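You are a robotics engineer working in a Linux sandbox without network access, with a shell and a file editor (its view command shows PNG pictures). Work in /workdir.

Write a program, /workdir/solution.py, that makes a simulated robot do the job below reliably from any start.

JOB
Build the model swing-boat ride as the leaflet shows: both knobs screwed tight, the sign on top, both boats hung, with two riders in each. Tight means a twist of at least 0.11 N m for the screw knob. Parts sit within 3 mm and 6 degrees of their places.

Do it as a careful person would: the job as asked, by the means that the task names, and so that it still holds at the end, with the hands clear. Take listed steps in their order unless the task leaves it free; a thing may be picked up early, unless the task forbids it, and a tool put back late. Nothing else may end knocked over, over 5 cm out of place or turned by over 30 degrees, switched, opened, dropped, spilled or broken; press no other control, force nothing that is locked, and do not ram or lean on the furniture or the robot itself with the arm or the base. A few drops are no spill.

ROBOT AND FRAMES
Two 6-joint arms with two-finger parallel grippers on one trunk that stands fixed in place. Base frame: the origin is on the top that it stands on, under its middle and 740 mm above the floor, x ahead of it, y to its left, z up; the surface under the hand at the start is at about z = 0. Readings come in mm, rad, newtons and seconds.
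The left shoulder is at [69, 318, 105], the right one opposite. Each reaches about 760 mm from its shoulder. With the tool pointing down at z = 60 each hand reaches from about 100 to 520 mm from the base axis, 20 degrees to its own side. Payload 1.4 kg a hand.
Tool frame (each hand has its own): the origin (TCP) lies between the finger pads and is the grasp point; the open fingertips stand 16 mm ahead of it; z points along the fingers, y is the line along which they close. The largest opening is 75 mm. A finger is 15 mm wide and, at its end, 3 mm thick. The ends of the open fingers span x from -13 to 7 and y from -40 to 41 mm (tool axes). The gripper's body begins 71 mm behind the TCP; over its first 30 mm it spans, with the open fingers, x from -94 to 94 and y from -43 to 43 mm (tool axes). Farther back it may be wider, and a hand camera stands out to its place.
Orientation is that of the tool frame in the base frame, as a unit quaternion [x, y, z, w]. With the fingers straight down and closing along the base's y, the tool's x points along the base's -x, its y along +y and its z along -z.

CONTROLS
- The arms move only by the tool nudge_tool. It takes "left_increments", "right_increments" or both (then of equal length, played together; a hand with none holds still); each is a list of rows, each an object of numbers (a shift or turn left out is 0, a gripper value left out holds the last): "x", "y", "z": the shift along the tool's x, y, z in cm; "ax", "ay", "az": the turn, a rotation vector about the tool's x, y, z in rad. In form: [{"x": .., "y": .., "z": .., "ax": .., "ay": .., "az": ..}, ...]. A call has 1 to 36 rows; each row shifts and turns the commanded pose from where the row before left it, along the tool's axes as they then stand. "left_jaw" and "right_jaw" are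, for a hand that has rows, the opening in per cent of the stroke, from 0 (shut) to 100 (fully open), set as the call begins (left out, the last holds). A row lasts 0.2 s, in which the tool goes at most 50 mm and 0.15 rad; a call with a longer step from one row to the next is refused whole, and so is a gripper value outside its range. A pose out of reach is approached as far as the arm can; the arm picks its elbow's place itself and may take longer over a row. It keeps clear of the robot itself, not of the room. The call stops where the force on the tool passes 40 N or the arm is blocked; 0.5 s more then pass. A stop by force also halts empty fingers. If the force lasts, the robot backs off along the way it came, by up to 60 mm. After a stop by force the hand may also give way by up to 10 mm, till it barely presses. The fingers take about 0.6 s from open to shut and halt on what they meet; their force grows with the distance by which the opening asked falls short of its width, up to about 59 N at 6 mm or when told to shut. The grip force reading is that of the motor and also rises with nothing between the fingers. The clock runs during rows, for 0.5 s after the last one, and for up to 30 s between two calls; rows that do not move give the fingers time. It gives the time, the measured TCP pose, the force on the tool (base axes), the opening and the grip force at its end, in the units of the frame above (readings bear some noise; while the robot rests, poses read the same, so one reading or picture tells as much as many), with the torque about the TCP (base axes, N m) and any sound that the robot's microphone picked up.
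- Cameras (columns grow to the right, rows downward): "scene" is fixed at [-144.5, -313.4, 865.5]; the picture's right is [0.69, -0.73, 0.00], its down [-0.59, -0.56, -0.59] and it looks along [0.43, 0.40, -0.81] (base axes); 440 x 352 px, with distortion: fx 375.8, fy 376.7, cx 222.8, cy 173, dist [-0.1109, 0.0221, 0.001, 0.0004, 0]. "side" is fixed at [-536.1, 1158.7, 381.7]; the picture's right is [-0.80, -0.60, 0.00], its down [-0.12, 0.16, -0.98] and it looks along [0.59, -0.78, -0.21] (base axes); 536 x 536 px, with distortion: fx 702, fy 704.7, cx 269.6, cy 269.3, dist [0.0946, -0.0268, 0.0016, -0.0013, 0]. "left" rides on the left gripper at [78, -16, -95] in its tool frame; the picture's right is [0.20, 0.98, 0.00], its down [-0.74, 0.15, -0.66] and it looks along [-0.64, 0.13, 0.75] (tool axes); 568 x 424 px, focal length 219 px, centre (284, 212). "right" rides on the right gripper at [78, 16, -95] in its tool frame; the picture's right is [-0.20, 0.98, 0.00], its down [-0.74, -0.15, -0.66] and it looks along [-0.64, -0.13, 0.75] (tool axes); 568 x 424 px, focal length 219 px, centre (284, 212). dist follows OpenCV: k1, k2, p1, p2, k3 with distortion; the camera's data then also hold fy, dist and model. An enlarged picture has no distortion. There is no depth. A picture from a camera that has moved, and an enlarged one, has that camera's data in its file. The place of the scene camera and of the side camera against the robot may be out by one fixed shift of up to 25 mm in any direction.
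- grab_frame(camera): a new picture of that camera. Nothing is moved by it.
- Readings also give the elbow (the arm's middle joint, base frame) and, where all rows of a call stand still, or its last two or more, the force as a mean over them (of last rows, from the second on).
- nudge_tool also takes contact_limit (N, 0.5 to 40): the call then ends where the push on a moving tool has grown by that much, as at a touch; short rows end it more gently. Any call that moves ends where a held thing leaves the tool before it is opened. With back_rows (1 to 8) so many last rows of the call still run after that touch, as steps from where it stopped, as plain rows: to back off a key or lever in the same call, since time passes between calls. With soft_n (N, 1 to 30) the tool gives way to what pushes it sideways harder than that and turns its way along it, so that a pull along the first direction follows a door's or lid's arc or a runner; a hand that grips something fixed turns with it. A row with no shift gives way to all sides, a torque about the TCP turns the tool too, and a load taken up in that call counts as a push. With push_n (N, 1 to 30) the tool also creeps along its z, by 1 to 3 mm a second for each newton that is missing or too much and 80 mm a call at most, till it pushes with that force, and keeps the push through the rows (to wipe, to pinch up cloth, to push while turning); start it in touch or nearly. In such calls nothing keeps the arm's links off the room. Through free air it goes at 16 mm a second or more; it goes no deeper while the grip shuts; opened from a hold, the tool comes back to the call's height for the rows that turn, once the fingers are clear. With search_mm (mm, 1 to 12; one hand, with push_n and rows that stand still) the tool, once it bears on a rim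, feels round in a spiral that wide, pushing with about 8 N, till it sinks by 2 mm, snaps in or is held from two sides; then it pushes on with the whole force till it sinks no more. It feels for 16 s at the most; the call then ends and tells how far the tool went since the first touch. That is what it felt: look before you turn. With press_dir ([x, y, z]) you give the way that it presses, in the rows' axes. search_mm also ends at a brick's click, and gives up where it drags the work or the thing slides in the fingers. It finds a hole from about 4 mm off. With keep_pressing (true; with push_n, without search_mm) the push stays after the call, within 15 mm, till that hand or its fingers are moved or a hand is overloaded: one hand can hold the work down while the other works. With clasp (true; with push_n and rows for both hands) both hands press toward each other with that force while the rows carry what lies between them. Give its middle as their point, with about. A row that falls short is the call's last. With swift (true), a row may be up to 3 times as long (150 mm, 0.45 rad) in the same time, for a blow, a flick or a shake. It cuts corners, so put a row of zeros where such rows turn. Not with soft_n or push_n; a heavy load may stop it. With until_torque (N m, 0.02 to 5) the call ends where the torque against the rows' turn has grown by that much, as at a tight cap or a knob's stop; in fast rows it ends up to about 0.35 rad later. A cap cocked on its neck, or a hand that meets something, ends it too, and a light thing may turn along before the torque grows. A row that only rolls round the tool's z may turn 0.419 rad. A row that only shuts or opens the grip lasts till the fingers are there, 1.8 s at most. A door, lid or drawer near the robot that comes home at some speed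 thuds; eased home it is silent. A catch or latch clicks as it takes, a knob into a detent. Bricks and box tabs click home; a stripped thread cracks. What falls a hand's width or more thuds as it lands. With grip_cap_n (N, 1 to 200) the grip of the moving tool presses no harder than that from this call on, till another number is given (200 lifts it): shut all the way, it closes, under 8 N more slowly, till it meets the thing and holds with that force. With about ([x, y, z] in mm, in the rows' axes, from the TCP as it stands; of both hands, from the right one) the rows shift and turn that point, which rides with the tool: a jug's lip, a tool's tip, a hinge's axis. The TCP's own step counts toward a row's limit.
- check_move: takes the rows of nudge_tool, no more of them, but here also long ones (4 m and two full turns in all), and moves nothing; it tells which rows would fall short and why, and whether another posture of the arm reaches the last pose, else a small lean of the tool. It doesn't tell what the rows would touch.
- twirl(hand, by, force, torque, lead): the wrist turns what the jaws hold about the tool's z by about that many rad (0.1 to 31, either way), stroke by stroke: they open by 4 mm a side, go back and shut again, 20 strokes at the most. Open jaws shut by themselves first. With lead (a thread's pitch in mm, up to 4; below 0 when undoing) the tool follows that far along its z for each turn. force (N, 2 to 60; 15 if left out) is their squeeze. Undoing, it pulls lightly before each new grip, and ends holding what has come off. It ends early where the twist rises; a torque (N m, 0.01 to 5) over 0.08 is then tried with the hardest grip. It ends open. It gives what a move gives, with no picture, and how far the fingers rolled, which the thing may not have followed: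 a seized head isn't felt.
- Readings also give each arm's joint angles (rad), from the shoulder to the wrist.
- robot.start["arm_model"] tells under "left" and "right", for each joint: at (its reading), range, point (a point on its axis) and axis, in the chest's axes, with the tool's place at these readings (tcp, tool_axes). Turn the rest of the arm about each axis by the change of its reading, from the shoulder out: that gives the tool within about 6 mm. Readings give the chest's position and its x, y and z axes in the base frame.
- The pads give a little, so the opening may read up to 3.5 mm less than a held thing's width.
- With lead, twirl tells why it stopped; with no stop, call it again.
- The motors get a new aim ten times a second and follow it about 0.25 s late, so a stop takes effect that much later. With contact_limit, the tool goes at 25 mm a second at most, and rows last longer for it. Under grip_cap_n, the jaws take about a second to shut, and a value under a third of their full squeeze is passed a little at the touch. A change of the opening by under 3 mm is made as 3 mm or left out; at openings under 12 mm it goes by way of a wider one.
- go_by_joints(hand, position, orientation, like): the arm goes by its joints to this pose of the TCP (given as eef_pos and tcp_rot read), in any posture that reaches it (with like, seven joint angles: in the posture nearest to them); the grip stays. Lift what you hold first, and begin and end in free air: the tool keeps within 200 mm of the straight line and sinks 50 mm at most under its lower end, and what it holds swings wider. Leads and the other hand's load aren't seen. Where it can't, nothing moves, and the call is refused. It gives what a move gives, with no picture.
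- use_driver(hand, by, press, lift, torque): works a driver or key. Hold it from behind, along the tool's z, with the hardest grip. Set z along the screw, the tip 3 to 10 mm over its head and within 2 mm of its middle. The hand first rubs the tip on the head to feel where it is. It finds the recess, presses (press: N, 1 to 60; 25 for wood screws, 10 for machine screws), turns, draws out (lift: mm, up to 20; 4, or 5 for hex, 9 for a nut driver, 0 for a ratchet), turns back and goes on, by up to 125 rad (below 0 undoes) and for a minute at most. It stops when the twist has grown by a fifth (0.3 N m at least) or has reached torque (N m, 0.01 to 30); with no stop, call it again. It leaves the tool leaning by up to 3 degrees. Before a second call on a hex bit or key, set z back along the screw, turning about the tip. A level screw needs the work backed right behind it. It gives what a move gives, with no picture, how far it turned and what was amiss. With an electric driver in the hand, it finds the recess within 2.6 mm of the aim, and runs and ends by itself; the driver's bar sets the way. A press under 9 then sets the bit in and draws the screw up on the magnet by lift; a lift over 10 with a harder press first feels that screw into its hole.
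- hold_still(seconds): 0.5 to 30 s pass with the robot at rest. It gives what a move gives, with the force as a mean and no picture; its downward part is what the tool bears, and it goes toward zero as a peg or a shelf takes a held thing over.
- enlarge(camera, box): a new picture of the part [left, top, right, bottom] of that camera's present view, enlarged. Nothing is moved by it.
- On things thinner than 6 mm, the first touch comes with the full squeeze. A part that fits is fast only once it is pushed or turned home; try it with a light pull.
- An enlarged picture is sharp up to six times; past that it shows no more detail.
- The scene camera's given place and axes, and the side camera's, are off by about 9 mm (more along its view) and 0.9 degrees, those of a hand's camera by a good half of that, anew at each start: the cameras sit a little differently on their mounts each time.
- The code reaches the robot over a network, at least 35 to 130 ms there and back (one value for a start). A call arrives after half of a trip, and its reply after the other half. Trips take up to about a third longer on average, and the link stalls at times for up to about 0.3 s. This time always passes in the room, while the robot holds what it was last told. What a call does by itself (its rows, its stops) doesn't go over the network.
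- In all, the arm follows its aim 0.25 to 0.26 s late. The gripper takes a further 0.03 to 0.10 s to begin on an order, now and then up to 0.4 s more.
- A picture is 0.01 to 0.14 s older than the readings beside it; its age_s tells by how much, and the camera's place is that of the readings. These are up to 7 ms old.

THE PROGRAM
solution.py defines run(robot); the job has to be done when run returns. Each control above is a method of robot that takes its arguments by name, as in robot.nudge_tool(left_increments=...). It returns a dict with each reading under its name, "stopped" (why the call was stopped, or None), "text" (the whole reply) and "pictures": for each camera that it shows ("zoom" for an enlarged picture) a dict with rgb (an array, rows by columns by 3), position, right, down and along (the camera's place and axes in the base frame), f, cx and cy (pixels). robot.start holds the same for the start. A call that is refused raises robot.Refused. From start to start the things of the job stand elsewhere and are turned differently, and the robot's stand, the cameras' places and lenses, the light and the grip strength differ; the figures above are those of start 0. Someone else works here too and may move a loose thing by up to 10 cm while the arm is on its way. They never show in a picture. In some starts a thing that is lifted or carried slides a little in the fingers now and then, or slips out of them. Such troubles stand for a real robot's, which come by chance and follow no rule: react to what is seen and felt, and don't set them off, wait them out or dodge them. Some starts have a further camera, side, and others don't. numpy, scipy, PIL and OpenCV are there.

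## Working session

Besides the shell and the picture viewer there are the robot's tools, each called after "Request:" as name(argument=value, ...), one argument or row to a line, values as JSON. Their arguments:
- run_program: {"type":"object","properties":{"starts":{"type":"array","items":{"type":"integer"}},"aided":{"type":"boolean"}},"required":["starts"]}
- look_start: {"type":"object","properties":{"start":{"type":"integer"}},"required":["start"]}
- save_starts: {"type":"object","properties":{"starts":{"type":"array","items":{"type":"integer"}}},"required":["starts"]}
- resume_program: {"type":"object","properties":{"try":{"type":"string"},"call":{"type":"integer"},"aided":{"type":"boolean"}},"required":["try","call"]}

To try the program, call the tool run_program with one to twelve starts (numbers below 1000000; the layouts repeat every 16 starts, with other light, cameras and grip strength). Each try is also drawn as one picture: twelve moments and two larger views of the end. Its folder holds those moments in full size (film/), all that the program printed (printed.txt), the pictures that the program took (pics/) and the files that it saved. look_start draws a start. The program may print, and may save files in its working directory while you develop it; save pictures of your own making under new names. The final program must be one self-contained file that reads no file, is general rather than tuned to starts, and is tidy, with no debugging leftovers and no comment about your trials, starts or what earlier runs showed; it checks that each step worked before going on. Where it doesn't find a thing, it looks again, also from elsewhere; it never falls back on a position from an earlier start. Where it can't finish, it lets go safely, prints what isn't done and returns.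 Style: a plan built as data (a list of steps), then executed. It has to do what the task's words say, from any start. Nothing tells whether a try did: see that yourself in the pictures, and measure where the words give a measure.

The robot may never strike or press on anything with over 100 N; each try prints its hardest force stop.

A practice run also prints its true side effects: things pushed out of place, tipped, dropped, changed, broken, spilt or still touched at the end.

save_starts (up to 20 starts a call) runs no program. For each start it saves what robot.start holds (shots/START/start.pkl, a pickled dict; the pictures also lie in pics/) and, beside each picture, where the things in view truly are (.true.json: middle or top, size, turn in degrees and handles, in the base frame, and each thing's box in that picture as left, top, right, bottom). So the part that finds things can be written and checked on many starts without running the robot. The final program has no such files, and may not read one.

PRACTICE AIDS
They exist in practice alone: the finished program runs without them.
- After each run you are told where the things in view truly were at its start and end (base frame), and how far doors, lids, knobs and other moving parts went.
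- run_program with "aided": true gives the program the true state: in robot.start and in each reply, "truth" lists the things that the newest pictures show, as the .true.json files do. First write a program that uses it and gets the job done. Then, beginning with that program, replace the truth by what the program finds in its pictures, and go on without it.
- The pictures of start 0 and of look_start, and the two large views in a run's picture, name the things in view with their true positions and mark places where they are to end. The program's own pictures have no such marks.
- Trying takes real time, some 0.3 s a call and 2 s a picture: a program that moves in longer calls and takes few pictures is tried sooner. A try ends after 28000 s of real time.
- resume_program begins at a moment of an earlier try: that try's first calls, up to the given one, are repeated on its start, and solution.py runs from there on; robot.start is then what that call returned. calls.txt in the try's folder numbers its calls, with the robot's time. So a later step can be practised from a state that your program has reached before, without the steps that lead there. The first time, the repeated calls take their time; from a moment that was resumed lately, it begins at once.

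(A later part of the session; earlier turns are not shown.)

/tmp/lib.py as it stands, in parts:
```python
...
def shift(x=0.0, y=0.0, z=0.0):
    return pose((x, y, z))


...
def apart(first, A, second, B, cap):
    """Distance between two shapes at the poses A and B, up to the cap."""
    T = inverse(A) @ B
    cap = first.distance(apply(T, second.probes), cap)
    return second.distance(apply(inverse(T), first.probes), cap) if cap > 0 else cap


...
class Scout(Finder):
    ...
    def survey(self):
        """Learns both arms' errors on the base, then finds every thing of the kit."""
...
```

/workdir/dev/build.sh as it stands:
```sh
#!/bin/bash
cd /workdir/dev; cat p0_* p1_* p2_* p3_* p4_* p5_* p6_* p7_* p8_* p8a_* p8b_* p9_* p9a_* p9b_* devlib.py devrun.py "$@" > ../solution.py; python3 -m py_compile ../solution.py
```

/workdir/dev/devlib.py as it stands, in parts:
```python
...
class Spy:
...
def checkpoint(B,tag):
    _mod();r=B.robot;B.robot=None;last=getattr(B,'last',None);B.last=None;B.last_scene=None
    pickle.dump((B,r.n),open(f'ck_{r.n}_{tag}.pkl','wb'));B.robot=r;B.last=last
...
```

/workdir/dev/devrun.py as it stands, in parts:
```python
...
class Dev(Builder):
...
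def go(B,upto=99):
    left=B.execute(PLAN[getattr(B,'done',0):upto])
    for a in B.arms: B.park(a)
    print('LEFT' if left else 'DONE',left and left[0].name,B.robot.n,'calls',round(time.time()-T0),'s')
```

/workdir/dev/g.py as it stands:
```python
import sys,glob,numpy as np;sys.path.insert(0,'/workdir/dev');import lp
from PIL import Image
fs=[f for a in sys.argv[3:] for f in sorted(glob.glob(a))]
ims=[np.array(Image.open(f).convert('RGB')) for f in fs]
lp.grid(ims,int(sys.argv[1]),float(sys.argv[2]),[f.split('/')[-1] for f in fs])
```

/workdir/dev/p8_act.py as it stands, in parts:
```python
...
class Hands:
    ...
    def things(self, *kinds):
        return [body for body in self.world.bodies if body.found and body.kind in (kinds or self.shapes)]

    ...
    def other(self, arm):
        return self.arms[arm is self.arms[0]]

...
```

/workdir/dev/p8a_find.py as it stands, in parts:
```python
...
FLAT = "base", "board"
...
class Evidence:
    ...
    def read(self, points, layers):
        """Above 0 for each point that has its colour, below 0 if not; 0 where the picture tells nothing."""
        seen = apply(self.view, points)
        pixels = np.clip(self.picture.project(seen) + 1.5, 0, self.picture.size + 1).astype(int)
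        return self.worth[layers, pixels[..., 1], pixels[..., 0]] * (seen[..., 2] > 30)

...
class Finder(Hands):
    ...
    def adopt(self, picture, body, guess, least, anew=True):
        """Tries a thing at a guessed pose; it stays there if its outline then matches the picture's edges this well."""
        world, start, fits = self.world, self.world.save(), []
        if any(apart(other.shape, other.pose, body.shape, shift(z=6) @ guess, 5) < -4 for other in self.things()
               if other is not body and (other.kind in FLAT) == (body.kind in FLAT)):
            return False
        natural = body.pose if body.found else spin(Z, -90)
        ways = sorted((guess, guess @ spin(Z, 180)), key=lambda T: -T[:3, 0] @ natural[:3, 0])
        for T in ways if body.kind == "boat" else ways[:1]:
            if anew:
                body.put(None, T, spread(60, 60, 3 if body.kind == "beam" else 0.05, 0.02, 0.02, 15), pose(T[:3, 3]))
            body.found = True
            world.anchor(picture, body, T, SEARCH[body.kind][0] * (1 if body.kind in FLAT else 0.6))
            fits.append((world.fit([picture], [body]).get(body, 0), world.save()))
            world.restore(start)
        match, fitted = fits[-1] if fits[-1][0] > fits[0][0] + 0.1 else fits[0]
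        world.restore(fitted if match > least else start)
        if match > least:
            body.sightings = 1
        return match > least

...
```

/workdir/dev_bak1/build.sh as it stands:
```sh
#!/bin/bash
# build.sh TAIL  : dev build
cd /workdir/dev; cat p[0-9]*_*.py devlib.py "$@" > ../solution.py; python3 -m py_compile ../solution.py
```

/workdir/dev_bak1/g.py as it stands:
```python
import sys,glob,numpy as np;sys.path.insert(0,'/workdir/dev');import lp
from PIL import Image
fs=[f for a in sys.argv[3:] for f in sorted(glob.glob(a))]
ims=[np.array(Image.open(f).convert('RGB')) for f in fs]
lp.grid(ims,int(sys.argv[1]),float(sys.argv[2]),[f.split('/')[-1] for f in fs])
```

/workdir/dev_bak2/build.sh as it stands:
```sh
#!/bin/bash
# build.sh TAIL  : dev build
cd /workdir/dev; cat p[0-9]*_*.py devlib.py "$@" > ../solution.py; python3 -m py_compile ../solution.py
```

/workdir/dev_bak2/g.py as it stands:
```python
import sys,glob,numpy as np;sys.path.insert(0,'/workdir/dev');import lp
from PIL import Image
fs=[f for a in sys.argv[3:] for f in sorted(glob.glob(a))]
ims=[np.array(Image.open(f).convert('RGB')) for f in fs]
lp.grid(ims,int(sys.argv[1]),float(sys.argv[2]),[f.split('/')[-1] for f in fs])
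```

Request:
run_program(
  starts=[1,13,2,5],
  aided=true,
)

```text
start 1: the program ran to its end; ended at 336 s after 205 calls; force stops 0; side effects: none; picture: runs/042_start1/film.png
truly, at the start (base frame, mm): ride base middle [274.0, 270.0, 11.0], turned -81.0 degrees; a-frame middle [329.0, 589.0, 91.0], turned -87.0 degrees; a-frame middle [334.0, 490.0, 91.0], turned -87.0 degrees; cross beam middle [146.0, 550.0, 34.0], turned -87.0 degrees; swing boat middle [350.0, 55.0, 88.0], turned -90.0 degrees; swing boat middle [350.0, -45.0, 88.0], turned -90.0 degrees; rider doll middle [180.0, 70.0, 39.0], turned -90.0 degrees; rider doll middle [180.0, 15.0, 39.0], turned -90.0 degrees; rider doll middle [180.0, -40.0, 39.0], turned -90.0 degrees; rider doll middle [180.0, -95.0, 39.0], turned -90.0 degrees; ride sign middle [245.0, -15.0, 33.0], turned -90.0 degrees; screw knob middle [214.0, 584.0, 34.0], turned -87.0 degrees; screw knob middle [219.0, 484.0, 34.0], turned -87.0 degrees; swing-boat ride leaflet middle [545.0, 254.0, 133.0], turned -91.0 degrees; frame board middle [256.0, 556.0, 14.0], turned -87.0 degrees; boat board middle [280.0, -15.0, 10.0], turned -90.0 degrees
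truly, at the end (base frame, mm): ride base middle [279.0, 263.0, 11.0], turned -50.0 degrees; a-frame middle [215.0, 341.0, 93.0], turned -50.0 degrees; a-frame middle [343.0, 187.0, 93.0], turned 129.0 degrees; cross beam middle [279.0, 265.0, 163.0], turned 130.0 degrees; swing boat middle [350.0, 55.0, 88.0], turned -90.0 degrees; swing boat middle [350.0, -45.0, 88.0], turned -90.0 degrees; rider doll middle [180.0, 70.0, 39.0], turned -90.0 degrees; rider doll middle [180.0, 15.0, 39.0], turned -90.0 degrees; rider doll middle [180.0, -40.0, 39.0], turned -90.0 degrees; rider doll middle [180.0, -95.0, 39.0], turned -90.0 degrees; ride sign middle [245.0, -15.0, 33.0], turned -90.0 degrees; screw knob middle [214.0, 584.0, 34.0], turned -87.0 degrees; screw knob middle [219.0, 484.0, 34.0], turned -87.0 degrees; frame board middle [256.0, 556.0, 14.0], turned -87.0 degrees
truly, parts that move: brown carton front bottom flap turns from 90 (shut) to 0 (open) degrees: 0 at the start, 0 to 0 on the way, 0 at the end
DONE [] 205 calls 216 s

start 13: the program ran to its end; ended at 338 s after 207 calls; force stops 0; side effects: none; picture: runs/042_start13/film.png
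truly, at the start (base frame, mm): ride base middle [272.0, 217.0, 11.0], turned -113.0 degrees; a-frame middle [355.0, 548.0, 91.0], turned -95.0 degrees; a-frame middle [346.0, 448.0, 91.0], turned -95.0 degrees; cross beam middle [168.0, 534.0, 34.0], turned -95.0 degrees; swing boat middle [350.0, 5.0, 88.0], turned -90.0 degrees; swing boat middle [350.0, -95.0, 88.0], turned -90.0 degrees; rider doll middle [180.0, 20.0, 39.0], turned -90.0 degrees; rider doll middle [180.0, -35.0, 39.0], turned -90.0 degrees; rider doll middle [180.0, -90.0, 39.0], turned -90.0 degrees; rider doll middle [180.0, -145.0, 39.0], turned -90.0 degrees; ride sign middle [245.0, -65.0, 33.0], turned -90.0 degrees; screw knob middle [240.0, 558.0, 34.0], turned -95.0 degrees; screw knob middle [232.0, 458.0, 34.0], turned -95.0 degrees; swing-boat ride leaflet middle [554.0, 228.0, 133.0], turned -87.0 degrees; frame board middle [277.0, 524.0, 14.0], turned -95.0 degrees; boat board middle [280.0, -65.0, 10.0], turned -90.0 degrees
truly, at the end (base frame, mm): ride base middle [290.0, 215.0, 11.0], turned -60.0 degrees; a-frame middle [241.0, 301.0, 93.0], turned -60.0 degrees; a-frame middle [340.0, 128.0, 93.0], turned 120.0 degrees; cross beam middle [291.0, 214.0, 163.0], turned 120.0 degrees; swing boat middle [350.0, 5.0, 88.0], turned -90.0 degrees; swing boat middle [350.0, -95.0, 88.0], turned -90.0 degrees; rider doll middle [180.0, 20.0, 39.0], turned -90.0 degrees; rider doll middle [180.0, -35.0, 39.0], turned -90.0 degrees; rider doll middle [180.0, -90.0, 39.0], turned -90.0 degrees; rider doll middle [180.0, -145.0, 39.0], turned -90.0 degrees; ride sign middle [245.0, -65.0, 33.0], turned -90.0 degrees; screw knob middle [240.0, 558.0, 34.0], turned -95.0 degrees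; screw knob middle [232.0, 458.0, 34.0], turned -95.0 degrees; frame board middle [277.0, 524.0, 14.0], turned -95.0 degrees
DONE [] 207 calls 223 s

start 2: the program ran to its end; ended at 270 s after 173 calls; force stops 0; side effects: none; picture: runs/042_start2/film.png
truly, at the start (base frame, mm): ride base middle [336.0, 77.0, 11.0], turned -89.0 degrees; a-frame middle [380.0, 386.0, 91.0], turned -93.0 degrees; a-frame middle [375.0, 286.0, 91.0], turned -93.0 degrees; cross beam middle [194.0, 365.0, 34.0], turned -93.0 degrees; swing boat middle [395.0, -138.0, 88.0], turned -87.0 degrees; swing boat middle [401.0, -238.0, 88.0], turned -87.0 degrees; rider doll middle [224.0, -133.0, 39.0], turned -87.0 degrees; rider doll middle [227.0, -188.0, 39.0], turned -87.0 degrees; rider doll middle [231.0, -243.0, 39.0], turned -87.0 degrees; rider doll middle [234.0, -298.0, 39.0], turned -87.0 degrees; ride sign middle [294.0, -214.0, 33.0], turned -87.0 degrees; screw knob middle [265.0, 392.0, 34.0], turned -93.0 degrees; screw knob middle [260.0, 292.0, 34.0], turned -93.0 degrees; boat board middle [329.0, -212.0, 10.0], turned -87.0 degrees; frame board middle [304.0, 360.0, 14.0], turned -93.0 degrees; swing-boat ride leaflet middle [612.0, 62.0, 133.0], turned -91.0 degrees
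truly, at the end (base frame, mm): ride base middle [282.0, 93.0, 11.0], turned -83.0 degrees; a-frame middle [271.0, 192.0, 93.0], turned 96.0 degrees; a-frame middle [293.0, -7.0, 93.0], turned -84.0 degrees; cross beam middle [281.0, 92.0, 163.0], turned 96.0 degrees; swing boat middle [395.0, -138.0, 88.0], turned -87.0 degrees; swing boat middle [401.0, -238.0, 88.0], turned -87.0 degrees; rider doll middle [224.0, -133.0, 39.0], turned -87.0 degrees; rider doll middle [227.0, -188.0, 39.0], turned -87.0 degrees; rider doll middle [231.0, -243.0, 39.0], turned -87.0 degrees; rider doll middle [234.0, -298.0, 39.0], turned -87.0 degrees; ride sign middle [294.0, -214.0, 33.0], turned -87.0 degrees; screw knob middle [265.0, 392.0, 34.0], turned -93.0 degrees; screw knob middle [260.0, 292.0, 34.0], turned -93.0 degrees; frame board middle [304.0, 360.0, 14.0], turned -93.0 degrees; boat board middle [329.0, -212.0, 10.0], turned -87.0 degrees
DONE [] 173 calls 188 s

start 5: the program crashed; ended at 67 s after 28 calls; force stops 0; side effects: none; picture: runs/042_start5/film.png
truly, at the start (base frame, mm): ride base middle [297.0, 271.0, 11.0], turned -97.0 degrees; a-frame middle [384.0, 596.0, 91.0], turned -82.0 degrees; a-frame middle [397.0, 497.0, 91.0], turned -82.0 degrees; cross beam middle [205.0, 542.0, 34.0], turned -82.0 degrees; swing boat middle [400.0, 57.0, 88.0], turned -88.0 degrees; swing boat middle [404.0, -43.0, 88.0], turned -88.0 degrees; rider doll middle [229.0, 65.0, 39.0], turned -88.0 degrees; rider doll middle [231.0, 10.0, 39.0], turned -88.0 degrees; rider doll middle [234.0, -45.0, 39.0], turned -88.0 degrees; rider doll middle [236.0, -100.0, 39.0], turned -88.0 degrees; ride sign middle [298.0, -18.0, 33.0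], turned -88.0 degrees; screw knob middle [270.0, 581.0, 34.0], turned -82.0 degrees; screw knob middle [283.0, 482.0, 34.0], turned -82.0 degrees; swing-boat ride leaflet middle [598.0, 305.0, 133.0], turned -91.0 degrees; frame board middle [314.0, 557.0, 14.0], turned -82.0 degrees; boat board middle [333.0, -16.0, 10.0], turned -88.0 degrees
truly, at the end (base frame, mm): ride base middle [297.0, 271.0, 11.0], turned -97.0 degrees; a-frame middle [384.0, 596.0, 91.0], turned -82.0 degrees; a-frame middle [397.0, 497.0, 91.0], turned -82.0 degrees; cross beam middle [205.0, 542.0, 34.0], turned -82.0 degrees; swing boat middle [400.0, 57.0, 88.0], turned -88.0 degrees; swing boat middle [404.0, -43.0, 88.0], turned -88.0 degrees; rider doll middle [229.0, 65.0, 39.0], turned -88.0 degrees; rider doll middle [231.0, 10.0, 39.0], turned -88.0 degrees; rider doll middle [234.0, -45.0, 39.0], turned -88.0 degrees; rider doll middle [236.0, -100.0, 39.0], turned -88.0 degrees; ride sign middle [298.0, -18.0, 33.0], turned -88.0 degrees; screw knob middle [270.0, 581.0, 34.0], turned -82.0 degrees; screw knob middle [283.0, 482.0, 34.0], turned -82.0 degrees; boat board middle [333.0, -16.0, 10.0], turned -88.0 degrees; swing-boat ride leaflet middle [598.0, 305.0, 133.0], turned -91.0 degrees
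Traceback (most recent call last):
  File "solution.py", line 1960, in run
    B=Dev(Spy(robot));B.survey();B.m=None;checkpoint(B,'0');go(B,4)
                      ~~~~~~~~^^
  File "solution.py", line 1310, in survey
    raise Setback(f"the {arm.name} camera does not find the base")
<run_path>.Setback: the right camera does not find the base
```

```bash
cd /workdir/runs; ls 042_start5/pics | tr '\n' ' '; python3 ../dev/g.py 3 0.8 $(ls 042_start5/pics/*right.png | head -7| tail -6); sed -n '/STEP base/,$p' 042_start1/notes.txt | cut -c1-170 | head -90
```

```text
000_left.json 000_left.png 000_right.json 000_right.png 000_scene.json 000_scene.png 000_side.json 000_side.png 007_left.json 007_left.png 009_left.json 009_left.png 013_left.json 013_left.png 017_right.json 017_right.png 021_right.json 021_right.png 025_right.json 025_right.png 029_right.json 029_right.png 033_right.json 033_right.png 037_right.json 037_right.png STEP base 53 84
  grasp 53 left base [275. 273.   0.] 90 0 18.6
    57 bas98 boa91 boa89 fra95 fra88 boa72 
    58 bas99 boa100 
    60 bas100 boa98 
    63 bas99 boa93 boa95 fra98 boa70 
  width 18.3
    69 bas86 boa99 boa100 fra98 fra72 boa100 
    71 bas100 boa98 boa97 fra92 fra91 boa96 kno94 kno74 
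  grasp 71 left base [281. 267.   0.] 90 0 18.6
    74 bas99 boa99 boa95 fra95 fra95 boa92 kno97 kno100 
    75 bas99 
    77 bas99 
    80 bas99 boa94 boa100 fra93 fra75 boa100 
  width 18.3
    85 bas91 
    87 bas100 boa97 boa94 fra96 fra97 boa93 kno97 kno77 
STEP right A-frame 87 114
  grasp 87 left frame [345. 489.  20.] 180 25 27
    91 boa99 fra73 fra70 bea82 kno97 kno85 
    92 boa99 fra77 fra93 kno66 
    95 boa99 fra89 fra84 bea77 kno90 kno73 
    97 boa100 fra99 fra83 bea88 kno64 
  width 27.0
    100 boa99 fra*84 fra85 bea62 kno93 kno76 true-est [ 2.  0. -0.] tilt 0
    105 bas97 boa95 fra*66 boa83 boa88 rid90 rid88 rid90 sig56 true-est [-0.  -0.4  0.2] tilt 0
    108 bas96 boa93 boa79 fra*78 fra86 boa73 boa82 kno77 kno56 rid76 rid76 sig61 true-est [-0.1 -0.3  0.1] tilt 0
    112 bas93 boa98 fra*71 boa81 boa85 rid95 rid88 rid86 sig70 true-est [-0.4 -1.3 -0.1] tilt 9
      off 115 [-1.  -0.6  9.8]
      off 116 [-0.3 -0.3  5.4]
      off 116 [-0.3 -0.3  5.4]
    121 bas98 boa97 fra*72 boa78 boa84 sig60 true-est [-0.2 -0.8 -0.1] tilt 1
      off 121 [-0.3  0.4  0.1]
    127 bas99 boa98 fra71 boa88 boa90 rid97 rid86 rid79 sig72 
      off 127 [-0.3  0.5  0.2]
  accept 127 0.71 true-est [-0.5 -1.2  0. ] tilt 0
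STEP left A-frame 127 148
  grasp 127 left frame [333. 594.  20.] 90 25 11.6
    131 boa99 fra86 
    132 boa98 fra86 
    134 boa97 fra84 
    137 boa99 fra76 
  width 11.0
    141 boa100 fra*82 true-est [4.8 4.1 1.1] tilt 0
    146 bas97 boa99 fra58 fra*80 bea74 kno85 kno94 true-est [-0.4  2.5  0.6] tilt 2
    149 bas97 boa93 boa94 fra83 fra*85 bea71 boa88 boa65 kno77 kno67 rid60 sig90 true-est [-0.6  1.8 -0.4] tilt 2
    153 bas95 boa93 fra76 fra*83 bea73 kno86 kno94 true-est [-0.   1.4 -0.1] tilt 9
      off 154 [-0.6 -0.6 10.2]
      off 155 [ 0.6 -0.7  5.7]
      off 155 [ 0.6 -0.7  5.7]
    160 bas96 boa97 fra52 fra*84 bea71 kno86 kno95 true-est [-0.3  1.1  0.1] tilt 0
      off 160 [-0.6 -0.2 -0.1]
    166 bas99 boa97 fra69 fra83 bea69 kno78 kno91 
      off 166 [-0.2 -0.4 -0.1]
  accept 166 0.83 true-est [-0.9  1.1  0. ] tilt 0
STEP cross beam 166 183
  grasp 166 left beam [149. 557.  34.] 180 25 18
    170 boa97 bea80 kno100 kno69 
    171 boa92 bea94 kno0 
    173 boa90 bea85 kno0 
    176 boa92 bea79 kno89 kno56 
  width 17.1
    180 boa100 bea*75 kno95 kno84 true-est [ 0.7  2.4 -0.4] tilt 0
    183 bas98 boa95 fra66 bea*67 boa65 boa80 rid88 rid78 rid83 rid72 sig51 true-est [ 0.8 -0.3 -0.8] tilt 1
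    185 bas96 boa97 fra69 bea*81 boa73 boa73 rid76 rid86 rid83 sig82 boa98 fra88 kno78 true-est [ 0.  -0.2 -0.5] tilt 1
    188 bas99 boa97 fra64 bea*80 boa72 boa80 rid82 rid88 rid77 sig75 boa97 fra92 kno12 true-est [-0.4  0.2 -0.4] tilt 0
      off 190 [-0.7 -0.6 16.1]
      off 190 [-0.7 -0.6 16.1]
    195 bas99 boa97 fra57 bea*71 boa66 boa82 rid82 rid85 rid78 rid86 sig70 boa98 fra91 kno11 true-est [-1.1  0.6 -0.7] tilt 0
      off 195 [ 0.4 -0.7  0.7]
    201 bas95 boa97 boa99 fra60 bea78 boa71 boa75 rid77 rid82 rid81 rid76 sig68 fra87 kno80 
      off 201 [ 0.8 -1.   0.5]
  accept 201 0.78 true-est [-1.5  1.3  0. ] tilt 0
```

View /tmp/m.png

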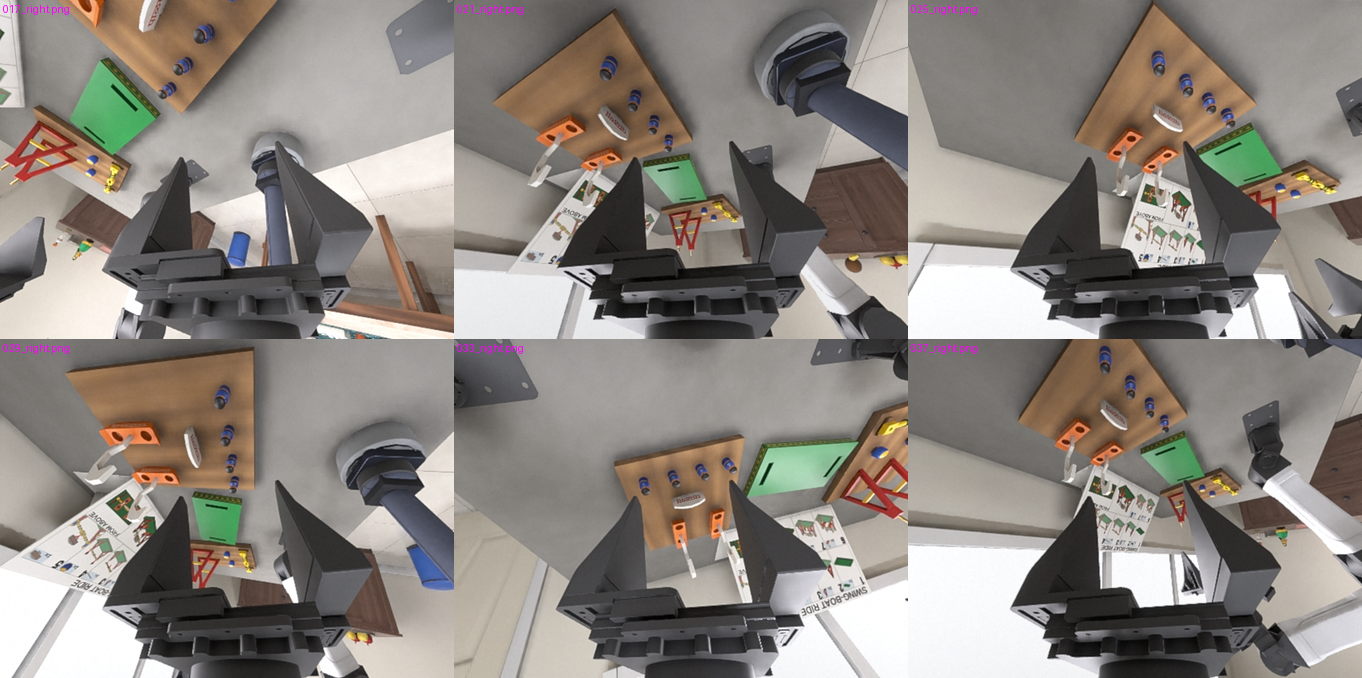

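```bash
cd /workdir/dev
python3 - <<'E'
def sub(f,a,b):
    s=open(f).read(); assert a in s,(f,a); open(f,'w').write(s.replace(a,b,1))
sub('p8a_find.py','''        if any(apart(other.shape, other.pose, body.shape, shift(z=6) @ guess, 5) < -4 for other in self.things()
               if other is not body and (other.kind in FLAT) == (body.kind in FLAT)):''','''        if anew and any(apart(other.shape, other.pose, body.shape, shift(z=6) @ guess, 5) < -4 for other in self.things()
                        if other is not body and (other.kind in FLAT) == (body.kind in FLAT)):''')
E
cat > x18.py <<'E'
def run(robot):
    S=Spy(robot);S.log=[('start',None,robot.start)];B=Dev(S)
    try: B.survey()
    except Setback: pickle.dump(S.log,open('log.pkl','wb'));raise
    S.log=None;B.m=None;checkpoint(B,'0');go(B)
E
./build.sh x18.py
```

```text
(no output)
```

Request:
run_program(
  starts=[1,13,2,5],
  aided=true,
)

```text
start 1: the program ran to its end; ended at 1302 s after 707 calls; force stops 0; side effects: none; picture: runs/043_start1/film.png
truly, at the start (base frame, mm): ride base middle [274.0, 270.0, 11.0], turned -81.0 degrees; a-frame middle [329.0, 589.0, 91.0], turned -87.0 degrees; a-frame middle [334.0, 490.0, 91.0], turned -87.0 degrees; cross beam middle [146.0, 550.0, 34.0], turned -87.0 degrees; swing boat middle [350.0, 55.0, 88.0], turned -90.0 degrees; swing boat middle [350.0, -45.0, 88.0], turned -90.0 degrees; rider doll middle [180.0, 70.0, 39.0], turned -90.0 degrees; rider doll middle [180.0, 15.0, 39.0], turned -90.0 degrees; rider doll middle [180.0, -40.0, 39.0], turned -90.0 degrees; rider doll middle [180.0, -95.0, 39.0], turned -90.0 degrees; ride sign middle [245.0, -15.0, 33.0], turned -90.0 degrees; screw knob middle [214.0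, 584.0, 34.0], turned -87.0 degrees; screw knob middle [219.0, 484.0, 34.0], turned -87.0 degrees; swing-boat ride leaflet middle [545.0, 254.0, 133.0], turned -91.0 degrees; frame board middle [256.0, 556.0, 14.0], turned -87.0 degrees; boat board middle [280.0, -15.0, 10.0], turned -90.0 degrees
truly, at the end (base frame, mm): ride base middle [273.0, 263.0, 11.0], turned -57.0 degrees; a-frame middle [219.0, 347.0, 93.0], turned -57.0 degrees; a-frame middle [328.0, 180.0, 93.0], turned 123.0 degrees; cross beam middle [274.0, 263.0, 163.0], turned 124.0 degrees; swing boat middle [350.0, 55.0, 88.0], turned -90.0 degrees; swing boat middle [350.0, -45.0, 88.0], turned -90.0 degrees; rider doll middle [180.0, 15.0, 39.0], turned -90.0 degrees; rider doll middle [180.0, -40.0, 39.0], turned -90.0 degrees; rider doll middle [180.0, -95.0, 39.0], turned -90.0 degrees; ride sign middle [274.0, 264.0, 181.0], turned -57.0 degrees; screw knob middle [219.0, 347.0, 183.0], turned -68.0 degrees; screw knob middle [328.0, 180.0, 183.0], turned -132.0 degrees; frame board middle [256.0, 556.0, 14.0], turned -87.0 degrees
truly, parts that move: brown carton front bottom flap turns from 90 (shut) to 0 (open) degrees: 0 at the start, 0 to 0 on the way, 0 at the end
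right boat: the boat is not where it was
   recover at 655
right boat: the boat is not where it was
   recover at 668
right boat: the boat is not where it was
   recover at 679
right boat: the boat is not where it was
   recover at 690
right boat: the boat is not where it was
   recover at 703
LEFT right boat 707 calls 667 s

start 13: the program ran to its end; ended at 1331 s after 713 calls; force stops 0; side effects: none; picture: runs/043_start13/film.png
truly, at the start (base frame, mm): ride base middle [272.0, 217.0, 11.0], turned -113.0 degrees; a-frame middle [355.0, 548.0, 91.0], turned -95.0 degrees; a-frame middle [346.0, 448.0, 91.0], turned -95.0 degrees; cross beam middle [168.0, 534.0, 34.0], turned -95.0 degrees; swing boat middle [350.0, 5.0, 88.0], turned -90.0 degrees; swing boat middle [350.0, -95.0, 88.0], turned -90.0 degrees; rider doll middle [180.0, 20.0, 39.0], turned -90.0 degrees; rider doll middle [180.0, -35.0, 39.0], turned -90.0 degrees; rider doll middle [180.0, -90.0, 39.0], turned -90.0 degrees; rider doll middle [180.0, -145.0, 39.0], turned -90.0 degrees; ride sign middle [245.0, -65.0, 33.0], turned -90.0 degrees; screw knob middle [240.0, 558.0, 34.0], turned -95.0 degrees; screw knob middle [232.0, 458.0, 34.0], turned -95.0 degrees; swing-boat ride leaflet middle [554.0, 228.0, 133.0], turned -87.0 degrees; frame board middle [277.0, 524.0, 14.0], turned -95.0 degrees; boat board middle [280.0, -65.0, 10.0], turned -90.0 degrees
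truly, at the end (base frame, mm): ride base middle [293.0, 214.0, 11.0], turned -64.0 degrees; a-frame middle [249.0, 303.0, 93.0], turned -64.0 degrees; a-frame middle [336.0, 124.0, 93.0], turned 116.0 degrees; cross beam middle [292.0, 214.0, 163.0], turned 116.0 degrees; swing boat middle [315.0, 168.0, 124.0], turned -64.0 degrees; swing boat middle [350.0, -95.0, 88.0], turned -90.0 degrees; rider doll middle [180.0, 20.0, 39.0], turned -90.0 degrees; rider doll middle [180.0, -35.0, 39.0], turned -90.0 degrees; rider doll middle [180.0, -90.0, 39.0], turned -90.0 degrees; rider doll middle [180.0, -145.0, 39.0], turned -90.0 degrees; ride sign middle [293.0, 214.0, 181.0], turned -64.0 degrees; screw knob middle [249.0, 303.0, 183.0], turned 145.0 degrees; screw knob middle [336.0, 124.0, 183.0], turned 57.0 degrees; frame board middle [277.0, 524.0, 14.0], turned -95.0 degrees
left boat: the boat is not where it was
   recover at 635
left boat: the boat is not where it was
   recover at 655
left boat: the boat is not where it was
   recover at 675
left boat: the boat is not where it was
   recover at 690
left boat: the boat is not where it was
   recover at 709
LEFT left boat 713 calls 670 s

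start 2: the program ran to its end; ended at 1601 s after 891 calls; force stops 1, the hardest at 40 N; side effects: none; picture: runs/043_start2/film.png
truly, at the start (base frame, mm): ride base middle [336.0, 77.0, 11.0], turned -89.0 degrees; a-frame middle [380.0, 386.0, 91.0], turned -93.0 degrees; a-frame middle [375.0, 286.0, 91.0], turned -93.0 degrees; cross beam middle [194.0, 365.0, 34.0], turned -93.0 degrees; swing boat middle [395.0, -138.0, 88.0], turned -87.0 degrees; swing boat middle [401.0, -238.0, 88.0], turned -87.0 degrees; rider doll middle [224.0, -133.0, 39.0], turned -87.0 degrees; rider doll middle [227.0, -188.0, 39.0], turned -87.0 degrees; rider doll middle [231.0, -243.0, 39.0], turned -87.0 degrees; rider doll middle [234.0, -298.0, 39.0], turned -87.0 degrees; ride sign middle [294.0, -214.0, 33.0], turned -87.0 degrees; screw knob middle [265.0, 392.0, 34.0], turned -93.0 degrees; screw knob middle [260.0, 292.0, 34.0], turned -93.0 degrees; boat board middle [329.0, -212.0, 10.0], turned -87.0 degrees; frame board middle [304.0, 360.0, 14.0], turned -93.0 degrees; swing-boat ride leaflet middle [612.0, 62.0, 133.0], turned -91.0 degrees
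truly, at the end (base frame, mm): ride base middle [349.0, 90.0, 11.0], turned -118.0 degrees; a-frame middle [396.0, 178.0, 93.0], turned 62.0 degrees; a-frame middle [309.0, 154.0, 28.0], turned -28.0 degrees; cross beam middle [360.0, 120.0, 134.0], turned 149.0 degrees; swing boat middle [478.0, -164.0, 88.0], turned -97.0 degrees; swing boat middle [464.0, -263.0, 88.0], turned -98.0 degrees; rider doll middle [314.0, -125.0, 39.0], turned -98.0 degrees; rider doll middle [305.0, -180.0, 39.0], turned -99.0 degrees; rider doll middle [298.0, -233.0, 39.0], turned -99.0 degrees; rider doll middle [289.0, -288.0, 39.0], turned -99.0 degrees; ride sign middle [365.0, -219.0, 33.0], turned -98.0 degrees; screw knob middle [237.0, 106.0, 13.0], turned -157.0 degrees; screw knob middle [383.0, 104.0, 36.0], turned -119.0 degrees; boat board middle [399.0, -224.0, 10.0], turned -98.0 degrees; frame board middle [304.0, 360.0, 14.0], turned -93.0 degrees
right knob: the knob does not sit in its place
   recover at 369
right knob: the knob does not take the thread
   recover at 510
   # 513 STOPPED stopped in row 9 (left hand): the force on the tool passed its limit at 40 N (the readings are from after the stop); the commanded pose is now the measured one
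   # 518 STOPPED stopped in row 21 (left hand): the arm was blocked (hand on something outside); the commanded pose is now the measured one
   # 519 left hand out of reach, approached as far as the arm can row 20 (row 20: joint 4 at its end (1 is at the shoulder); short by 21.0 mm and 0.087 rad)
right knob: the left arm stopped: out of reach
   recover at 519
right knob: the knob does not sit in its place
   recover at 640
   # 702 heard thud
right knob: the knob does not go down its thread
   recover at 886
LEFT right knob 891 calls 754 s

start 5: the program ran to its end; ended at 1470 s after 861 calls; force stops 0; side effects: none; picture: runs/043_start5/film.png
truly, at the start (base frame, mm): ride base middle [297.0, 271.0, 11.0], turned -97.0 degrees; a-frame middle [384.0, 596.0, 91.0], turned -82.0 degrees; a-frame middle [397.0, 497.0, 91.0], turned -82.0 degrees; cross beam middle [205.0, 542.0, 34.0], turned -82.0 degrees; swing boat middle [400.0, 57.0, 88.0], turned -88.0 degrees; swing boat middle [404.0, -43.0, 88.0], turned -88.0 degrees; rider doll middle [229.0, 65.0, 39.0], turned -88.0 degrees; rider doll middle [231.0, 10.0, 39.0], turned -88.0 degrees; rider doll middle [234.0, -45.0, 39.0], turned -88.0 degrees; rider doll middle [236.0, -100.0, 39.0], turned -88.0 degrees; ride sign middle [298.0, -18.0, 33.0], turned -88.0 degrees; screw knob middle [270.0, 581.0, 34.0], turned -82.0 degrees; screw knob middle [283.0, 482.0, 34.0], turned -82.0 degrees; swing-boat ride leaflet middle [598.0, 305.0, 133.0], turned -91.0 degrees; frame board middle [314.0, 557.0, 14.0], turned -82.0 degrees; boat board middle [333.0, -16.0, 10.0], turned -88.0 degrees
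truly, at the end (base frame, mm): ride base middle [321.0, 256.0, 11.0], turned -56.0 degrees; a-frame middle [264.0, 338.0, 93.0], turned 124.0 degrees; a-frame middle [377.0, 174.0, 93.0], turned 124.0 degrees; cross beam middle [320.0, 256.0, 163.0], turned 125.0 degrees; swing boat middle [348.0, 215.0, 124.0], turned -55.0 degrees; swing boat middle [292.0, 295.0, 124.0], turned -55.0 degrees; rider doll middle [372.0, 232.0, 85.0], turned 109.0 degrees; rider doll middle [325.0, 198.0, 86.0], turned -45.0 degrees; rider doll middle [315.0, 312.0, 85.0], turned 117.0 degrees; rider doll middle [268.0, 278.0, 86.0], turned -33.0 degrees; ride sign middle [320.0, 256.0, 181.0], turned -56.0 degrees; screw knob middle [264.0, 338.0, 183.0], turned 141.0 degrees; screw knob middle [377.0, 174.0, 183.0], turned 71.0 degrees; frame board middle [314.0, 557.0, 14.0], turned -82.0 degrees
   # 664 left hand out of reach, approached as far as the arm can row 1 (row 1: the arm would meet the other arm; short by 24.0 mm and 0.052 rad)
far rider of the right boat: the left arm stopped: out of reach
   recover at 664
   # 800 right hand out of reach, approached as far as the arm can row 5 (row 5: the arm would meet the other arm; short by 5.0 mm and 0.035 rad)
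near rider of the left boat: the right arm stopped: out of reach
   recover at 800
   # 801 right hand out of reach, approached as far as the arm can row 1 (row 1: the arm would meet the other arm; short by 8.0 mm and 0.052 rad)
near rider of the left boat: the right arm stopped: out of reach
   recover at 801
   # 802 left hand out of reach, approached as far as the arm can row 1 (row 1: the arm would meet the other arm; short by 32.0 mm and 0.087 rad)
DONE [] 861 calls 780 s
```

```bash
cd /workdir/runs; sed -n '/STEP right knob/,$p' 043_start2/notes.txt | grep -v '^      off' | cut -c1-120 | awk 'NR<110' | tr -s ' ' | paste -sd'|' | sed 's/| tr /;/g' | fold -w 4000; echo; sed -n '/STEP right boat/,$p' 043_start1/notes.txt | cut -c1-170 | head -14;  sed -n '/STEP left boat/,$p' 043_start13/notes.txt | cut -c1-170 | head -8
```

```text
STEP right knob 169 168| grasp 169 left knob [246. 283. 20.] 100 35 26| 173 bas87 boa73 boa100 fra79 fra71 boa43 boa33 kno96 | 174 bas99 boa83 boa46 fra91 kno84 | 176 bas94 boa56 boa34 fra82 fra37 boa53 boa83 kno87 sig93 | 179 bas89 boa58 boa63 fra68 fra87 boa23 boa43 kno60 kno64 sig83 | width 24.1| 183 bas81 boa84 boa93 fra80 fra83 boa55 boa48 kno*69 true-est [ 1.7 -0.9 -1.3] tilt 0| 188 bas100 boa96 fra72 bea93 boa89 boa82 kno*74 rid88 rid85 rid68 rid85 sig95 true-est [ 2.2 -0.1 -2.8] tilt 0| 191 bas95 boa94 boa100 fra84 fra80 bea68 boa69 boa60 kno79 kno*90 rid69 rid39 rid46 rid55 sig92 true-est [-0.8 0.1 | 194 boa98 fra93 bea87 boa65 boa68 kno*82 rid73 rid78 rid71 sig100 boa77 fra93 true-est [-0.2 -0.1 -0.8] tilt 0| 202 boa98 fra96 bea86 boa65 boa65 kno*79 rid78 rid75 rid70 sig95 boa95 fra90 true-est [-0.9 -0.3 -0.7] tilt 0| 207 bas98 boa98 boa89 fra73 fra89 bea65 boa83 boa100 kno67 ;[ 6.38 -0.07]| 214 bea64 kno61 ;[5.71 0.3 ]| 221 bea56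 kno68 ;[ 5.41 -0.17]| 228 bea63 kno64 ;[ 4.81 -0. ]| 235 bea64 kno63 ;[4.54 0. ]| 242 bea69 kno67 ;[4.25 0.02]| 248 bea64 kno64 ;[ 3.78 -0.3 ]| 255 bea59 kno57 ;[ 3.44 -0.23]| 262 bea66 kno68 ;[3.01 0.02]| 269 bea69 kno65 ;[ 2.56 -0.21]| 276 bea68 kno63 ;[ 2.38 -0.23]| 283 bea59 kno65 ;[ 2.03 -0.26]| 290 bea58 kno67 ;[ 1.62 -0.42]| 297 bea66 kno57 ;[ 1.36 -0.05]| 304 bea61 kno66 ;[ 1.03 -0.05]| 311 bea59 kno65 ;[ 0.58 -0.04];[ 0.58 -0.2 ];[ 0.58 -0.26];[0.58 0.2 ];[ 0.58 -0.07];[ 0.58 -0.34];[ 0.58 -0.01];[ 0.58 -0.29];[0.58 0.08];[ 0.58 -0.24];[0.58 0.06];[ 0.58 -0.12];[ 0.58 -0.13];[0.58 0.01];[ 0.58 -0.43];[0.58 0.03]| 333 bea66 kno56 ;[ 0.4 -0.37];[ 0.4 -0.15];[ 0.4 -0.15];[ 0.4 -0.13];[ 0.4 -0.25];[ 0.4 -0.17];[ 0.4 -0.04];[ 0.4 -0.08];[0.4 0.13];[0.4 0.12];[0.4 0.29];[0.4 0.6];[0.4 0.67];[0.4 0.61];[0.4 0.91];[0.4 0.77]| 355 bea27 kno50 ;[0.31 0.76];[0.31 1.32];[0.31 1.11];[0.31 1.28];[0.31 1.6 ];[0.31 1.46]| 369 bas0 boa97 fra6 bea4 boa87 boa87 kno77 rid67 rid60 sig91 boa55 fra0 | accept 369 0.77 true-est [ 2.3 -2.6 -0.9] tilt 0| RECOVER 369| grasp 369 left knob [293. -18. 169.] 100 30 26| 373 bas14 boa89 fra13 bea7 boa84 boa89 kno97 rid67 rid66 rid64 rid68 sig92 | 374 boa85 fra7 bea5 boa70 boa64 kno84 rid74 rid73 rid65 rid70 sig99 | 376 boa93 fra3 bea2 boa52 boa48 kno93 rid80 rid76 rid67 rid70 sig100 | 379 bas7 boa90 fra5 bea3 boa55 boa38 kno91 rid72 rid76 rid69 rid73 sig97 | width 24.1| 384 bas12 boa82 fra6 bea2 boa49 boa49 kno*71 rid85 rid93 rid77 rid79 sig90 true-est [ 4.1 -2.4 -1.2] tilt 1| 387 bas6 boa85 fra14 bea1 boa57 boa80 kno*80 rid84 rid90 rid80 rid81 sig90 true-est [ 6.1 -1.3 -0.2] tilt 0| 389 boa45 fra6 bea2 boa19 boa9 kno*78 rid63 rid56 rid51 rid55 sig90 bas0 boa36 fra0 true-est [ 5.3 -1. -0.6] tilt 0| 392 boa99 fra12 bea0 boa50 boa46 kno*74 rid89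 rid87 rid100 sig100 boa9 fra0 true-est [ 4.8 -0.4 -0.8] tilt 0| 404 boa98 fra10 bea4 boa45 boa40 kno*73 rid85 rid91 rid86 sig100 boa11 fra0 true-est [ 3.2 1. -0.8] tilt 0| 407 boa96 fra6 bea5 boa48 boa36 kno*80 rid84 rid90 rid81 sig100 boa9 fra0 true-est [ 3.4 1. -0.9] tilt 0| 419 boa87 fra36 bea2 boa41 boa30 kno*82 rid69 rid84 rid81 sig100 boa16 fra0 true-est [ 3. 0. -0.6] tilt 0| 422 boa80 fra6 bea4 boa45 boa27 kno*86 rid65 rid76 rid90 sig100 bas0 boa4 fra0 true-est [ 3.5 -0.2 -0.8] tilt 0| 434 boa80 fra36 bea1 boa41 boa32 kno*81 rid67 rid77 rid79 sig100 bas0 boa6 fra0 true-est [ 3.5 -1. -0.6] tilt 0| 437 boa78 fra39 bea2 boa45 boa28 kno*85 rid69 rid75 rid79 sig100 bas0 boa8 fra0 true-est [ 3.8 -1.2 -0.7] tilt 0| 449 boa75 fra30 bea2 boa42 boa32 kno*81 rid67 rid77 rid56 sig100 bas0 boa6 fra0 true-est [ 4.3 -1.7 -0.7] tilt 0| 452 boa71 fra33 bea2 boa42 boa30 kno*88 rid68 rid72 rid72 sig100 bas0 boa7 fra0 true-est [ 4.3 -1.1 -0.8] tilt 0| 464 boa67 fra25 bea1 boa40 boa38 kno*85 rid65 rid68 rid46 sig93 bas0 boa7 fra0 true-est [ 4.1 -1.8 -0.8] tilt 0| 467 boa41 fra35 bea2 boa41 boa25 kno*89 rid64 rid65 rid61 sig100 bas0 boa2 fra0 true-est [ 4.4 -1.5 -1. ] tilt 0| 480 bas12 boa65 fra7 bea3 boa44 boa26 kno*84 rid83 rid69 rid68 ri
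d63 sig91 boa6 fra0 true-est [ 5.5 -0.9 -0.8] tilt | 483 boa50 fra4 bea3 boa43 boa19 kno*87 rid72 rid70 rid73 sig100 bas0 boa5 fra0 true-est [ 4.7 -0.8 -1.1] tilt 0| 495 boa59 fra11 bea1 boa40 boa28 kno*85 rid71 rid50 sig87 bas0 boa5 fra0 true-est [ 5.3 -0.7 -1. ] tilt 0

STEP right boat 650 622
  grasp 650 left boat [329.  53.  20.] 90 45 7.6
    654 bas73 boa96 fra86 bea74 boa74 boa66 kno62 
    655 boa30 
  RECOVER 655
    658 bas96 boa93 fra63 bea87 boa93 kno90 rid93 rid90 rid87 sig94 
    661 bas97 boa99 fra75 bea94 boa86 boa92 kno94 rid87 rid89 rid92 rid86 
  grasp 661 left boat [329.  53.  20.] 90 45 7.6
    665 bas82 boa97 fra85 bea68 boa73 boa71 kno65 
    666 boa53 
    668 boa35 
  RECOVER 668
    671 bas97 boa95 fra63 bea89 boa88 kno91 rid67 rid89 rid89 rid91 sig89 
    674 bas100 boa100 fra71 bea96 boa87 boa92 kno84 rid83 rid90 rid95 rid84 
STEP left boat 622 608
  grasp 622 left boat [340. -99.  20.] 90 50 7.6
    628 bas96 boa99 fra75 bea89 boa82 kno56 
    629 boa94 
    632 bas94 boa99 fra74 bea92 boa50 kno14 
    635 boa22 
  RECOVER 635
    638 bas96 boa91 fra66 
```

View /workdir/runs/043_start5/film.png

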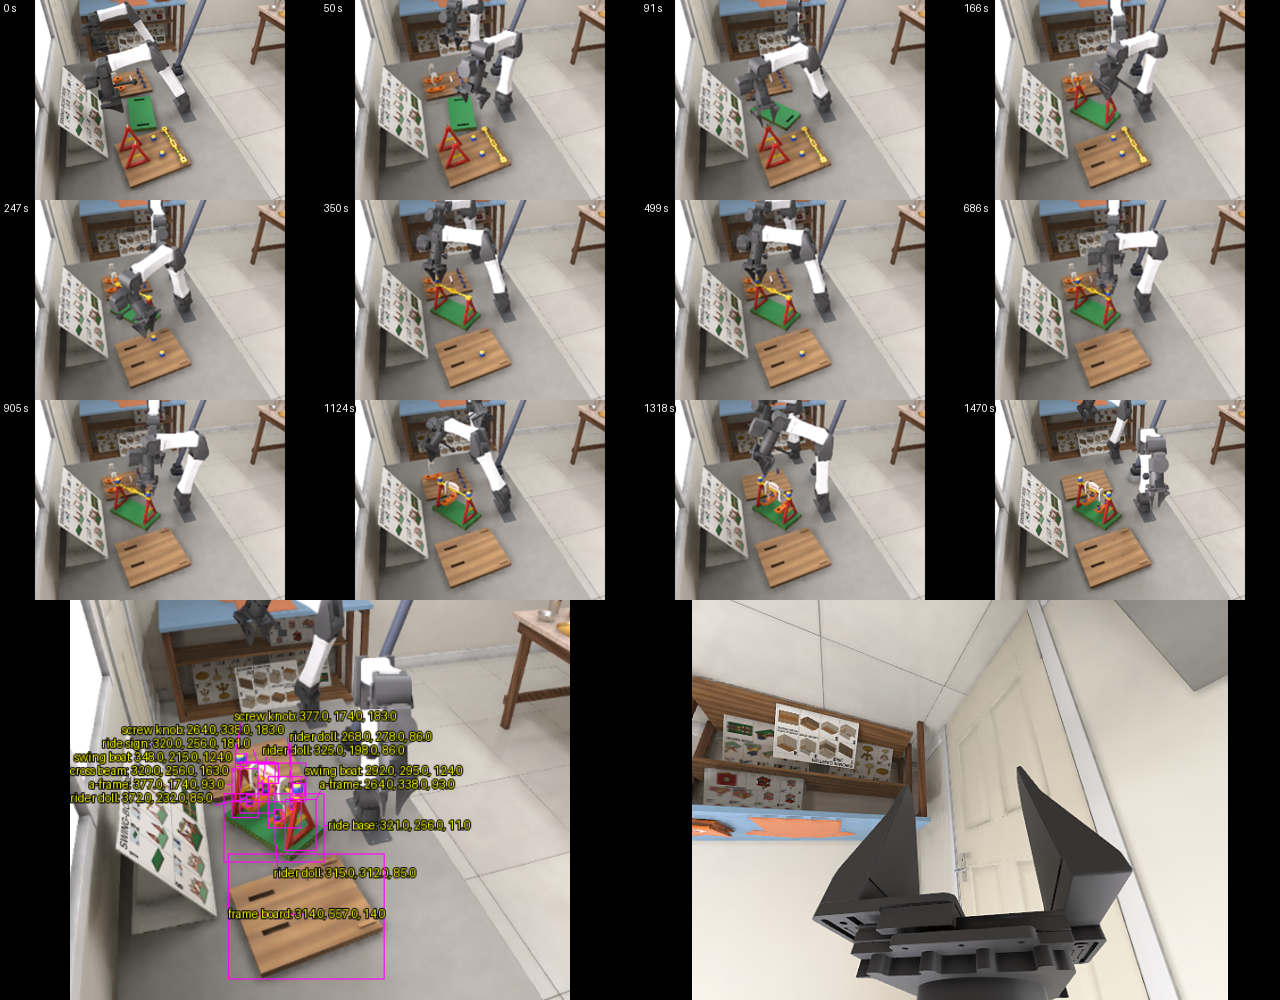

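```bash
cd /workdir/runs; for s in 1 13 5; do for k in right left; do echo "== $s $k"; sed -n "/STEP $k knob/,/accept/p" 043_start$s/notes.txt | grep -v '^      off' | tail -32 | sed 's/true-est.*//; s/tr \[ *[-0-9.]* *//; s/\]//; s/ \(boa\|rid\|sig\)[0-9]*//g' | tr -s ' ' | paste -sd' ' | tr -s ' '; done; done; python3 ../dev/g.py 4 0.6 043_start2/d0333_0_l.jpg 043_start2/d0355_0_l.jpg 043_start2/d0369_0_l.jpg 043_start2/d0369_1_l.jpg 043_start1/d0654_0_l.jpg 043_start1/d0655_0_l.jpg 043_start1/d0668_0_l.jpg 043_start13/d0635_0_l.jpg
```

```text
== 1 right
 0.02 -0.06 -0.11 -0.12 -0.22 0.02 0.01 -0. 0.06 -0.25 365 bea94 kno83 0.18 -0.34 -0.23 -0.11 -0.19 0.08 0.02 -0.08 0.03 0.03 0.45 0.43 0.95 0.94 0.76 1.46 386 bea94 kno82 1.17 1.68 396 bas92 fra94 fra75 bea90 kno89 kno86 accept 396 0.89 
== 1 left
 0.15 565 fra100 bea62 kno86 -0.37 0. 0.07 0.34 0.33 0.26 0.36 0.32 0.34 0.35 0.05 581 fra100 bea79 kno84 -0.21 0.15 0.09 0.26 -0.26 0.41 0.43 0.27 0.58 0.67 0.74 597 fra100 bea70 kno84 0.49 1.12 1.6 2.44 608 bas95 fra74 fra93 bea78 kno91 accept 608 0.91 
== 13 right
 233 bea69 kno67 0.06 240 bea72 kno63 0.2 247 bea68 kno63 0.28 254 bea73 kno65 0.08 261 bea73 kno62 0.36 268 bea70 kno62 0.1 275 bea69 kno65 -0.04 282 bea68 kno65 0.09 289 bea70 kno57 -0.02 296 bea72 kno65 0.29 303 bea73 kno62 0.34 310 bea71 kno49 -0.01 317 bea75 kno65 0.44 324 bea75 kno67 0.87 1.36 1.91 335 bas98 fra85 fra75 bea82 kno88 accept 335 0.88 
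== 13 left
 469 fra100 bea49 kno75 -0.1 476 fra100 bea78 kno69 -0.14 482 fra100 bea66 kno75 -0.1 488 fra100 bea73 kno71 -0.09 494 fra100 bea61 kno77 0.11 500 fra100 bea67 kno67 -0.03 0.04 0.34 0.22 0.37 0.85 0.65 0.92 0.71 0.61 0.98 1.06 1.25 519 fra100 bea63 kno71 0.78 1.22 1.54 1.08 1.3 532 bas91 fra80 fra96 bea75 kno83 kno81 accept 532 0.81 
== 5 right
 0.25 0.02 0.22 0.34 0.04 0.06 0.47 0.33 0.1 0.03 -0.04 -0.1 0.04 0.19 0.26 324 bea95 kno73 0.23 -0.23 0.12 0.35 0.38 0.15 0.1 0.17 0.38 0.38 0.52 0.9 1.39 1.65 345 bas93 fra75 bea87 kno93 accept 345 0.93 
== 5 left
 425 fra100 bea64 kno85 0.15 431 fra100 bea55 kno86 0.12 437 fra100 bea59 kno88 0.44 443 fra100 bea76 kno85 0.21 450 fra100 bea66 kno82 0.28 456 fra100 bea55 kno85 0.07 462 fra100 bea76 kno88 -0.14 469 fra100 bea61 kno82 0.33 475 fra100 bea54 kno88 -0.24 482 fra100 bea53 kno87 0.19 488 fra100 bea57 kno86 -0.08 494 fra100 bea54 kno83 0.55 500 fra100 bea67 kno86 0.41 0.62 1.13 1.42 1.7 512 bas91 fra55 fra87 bea76 kno71 kno88 accept 512 0.88 
```

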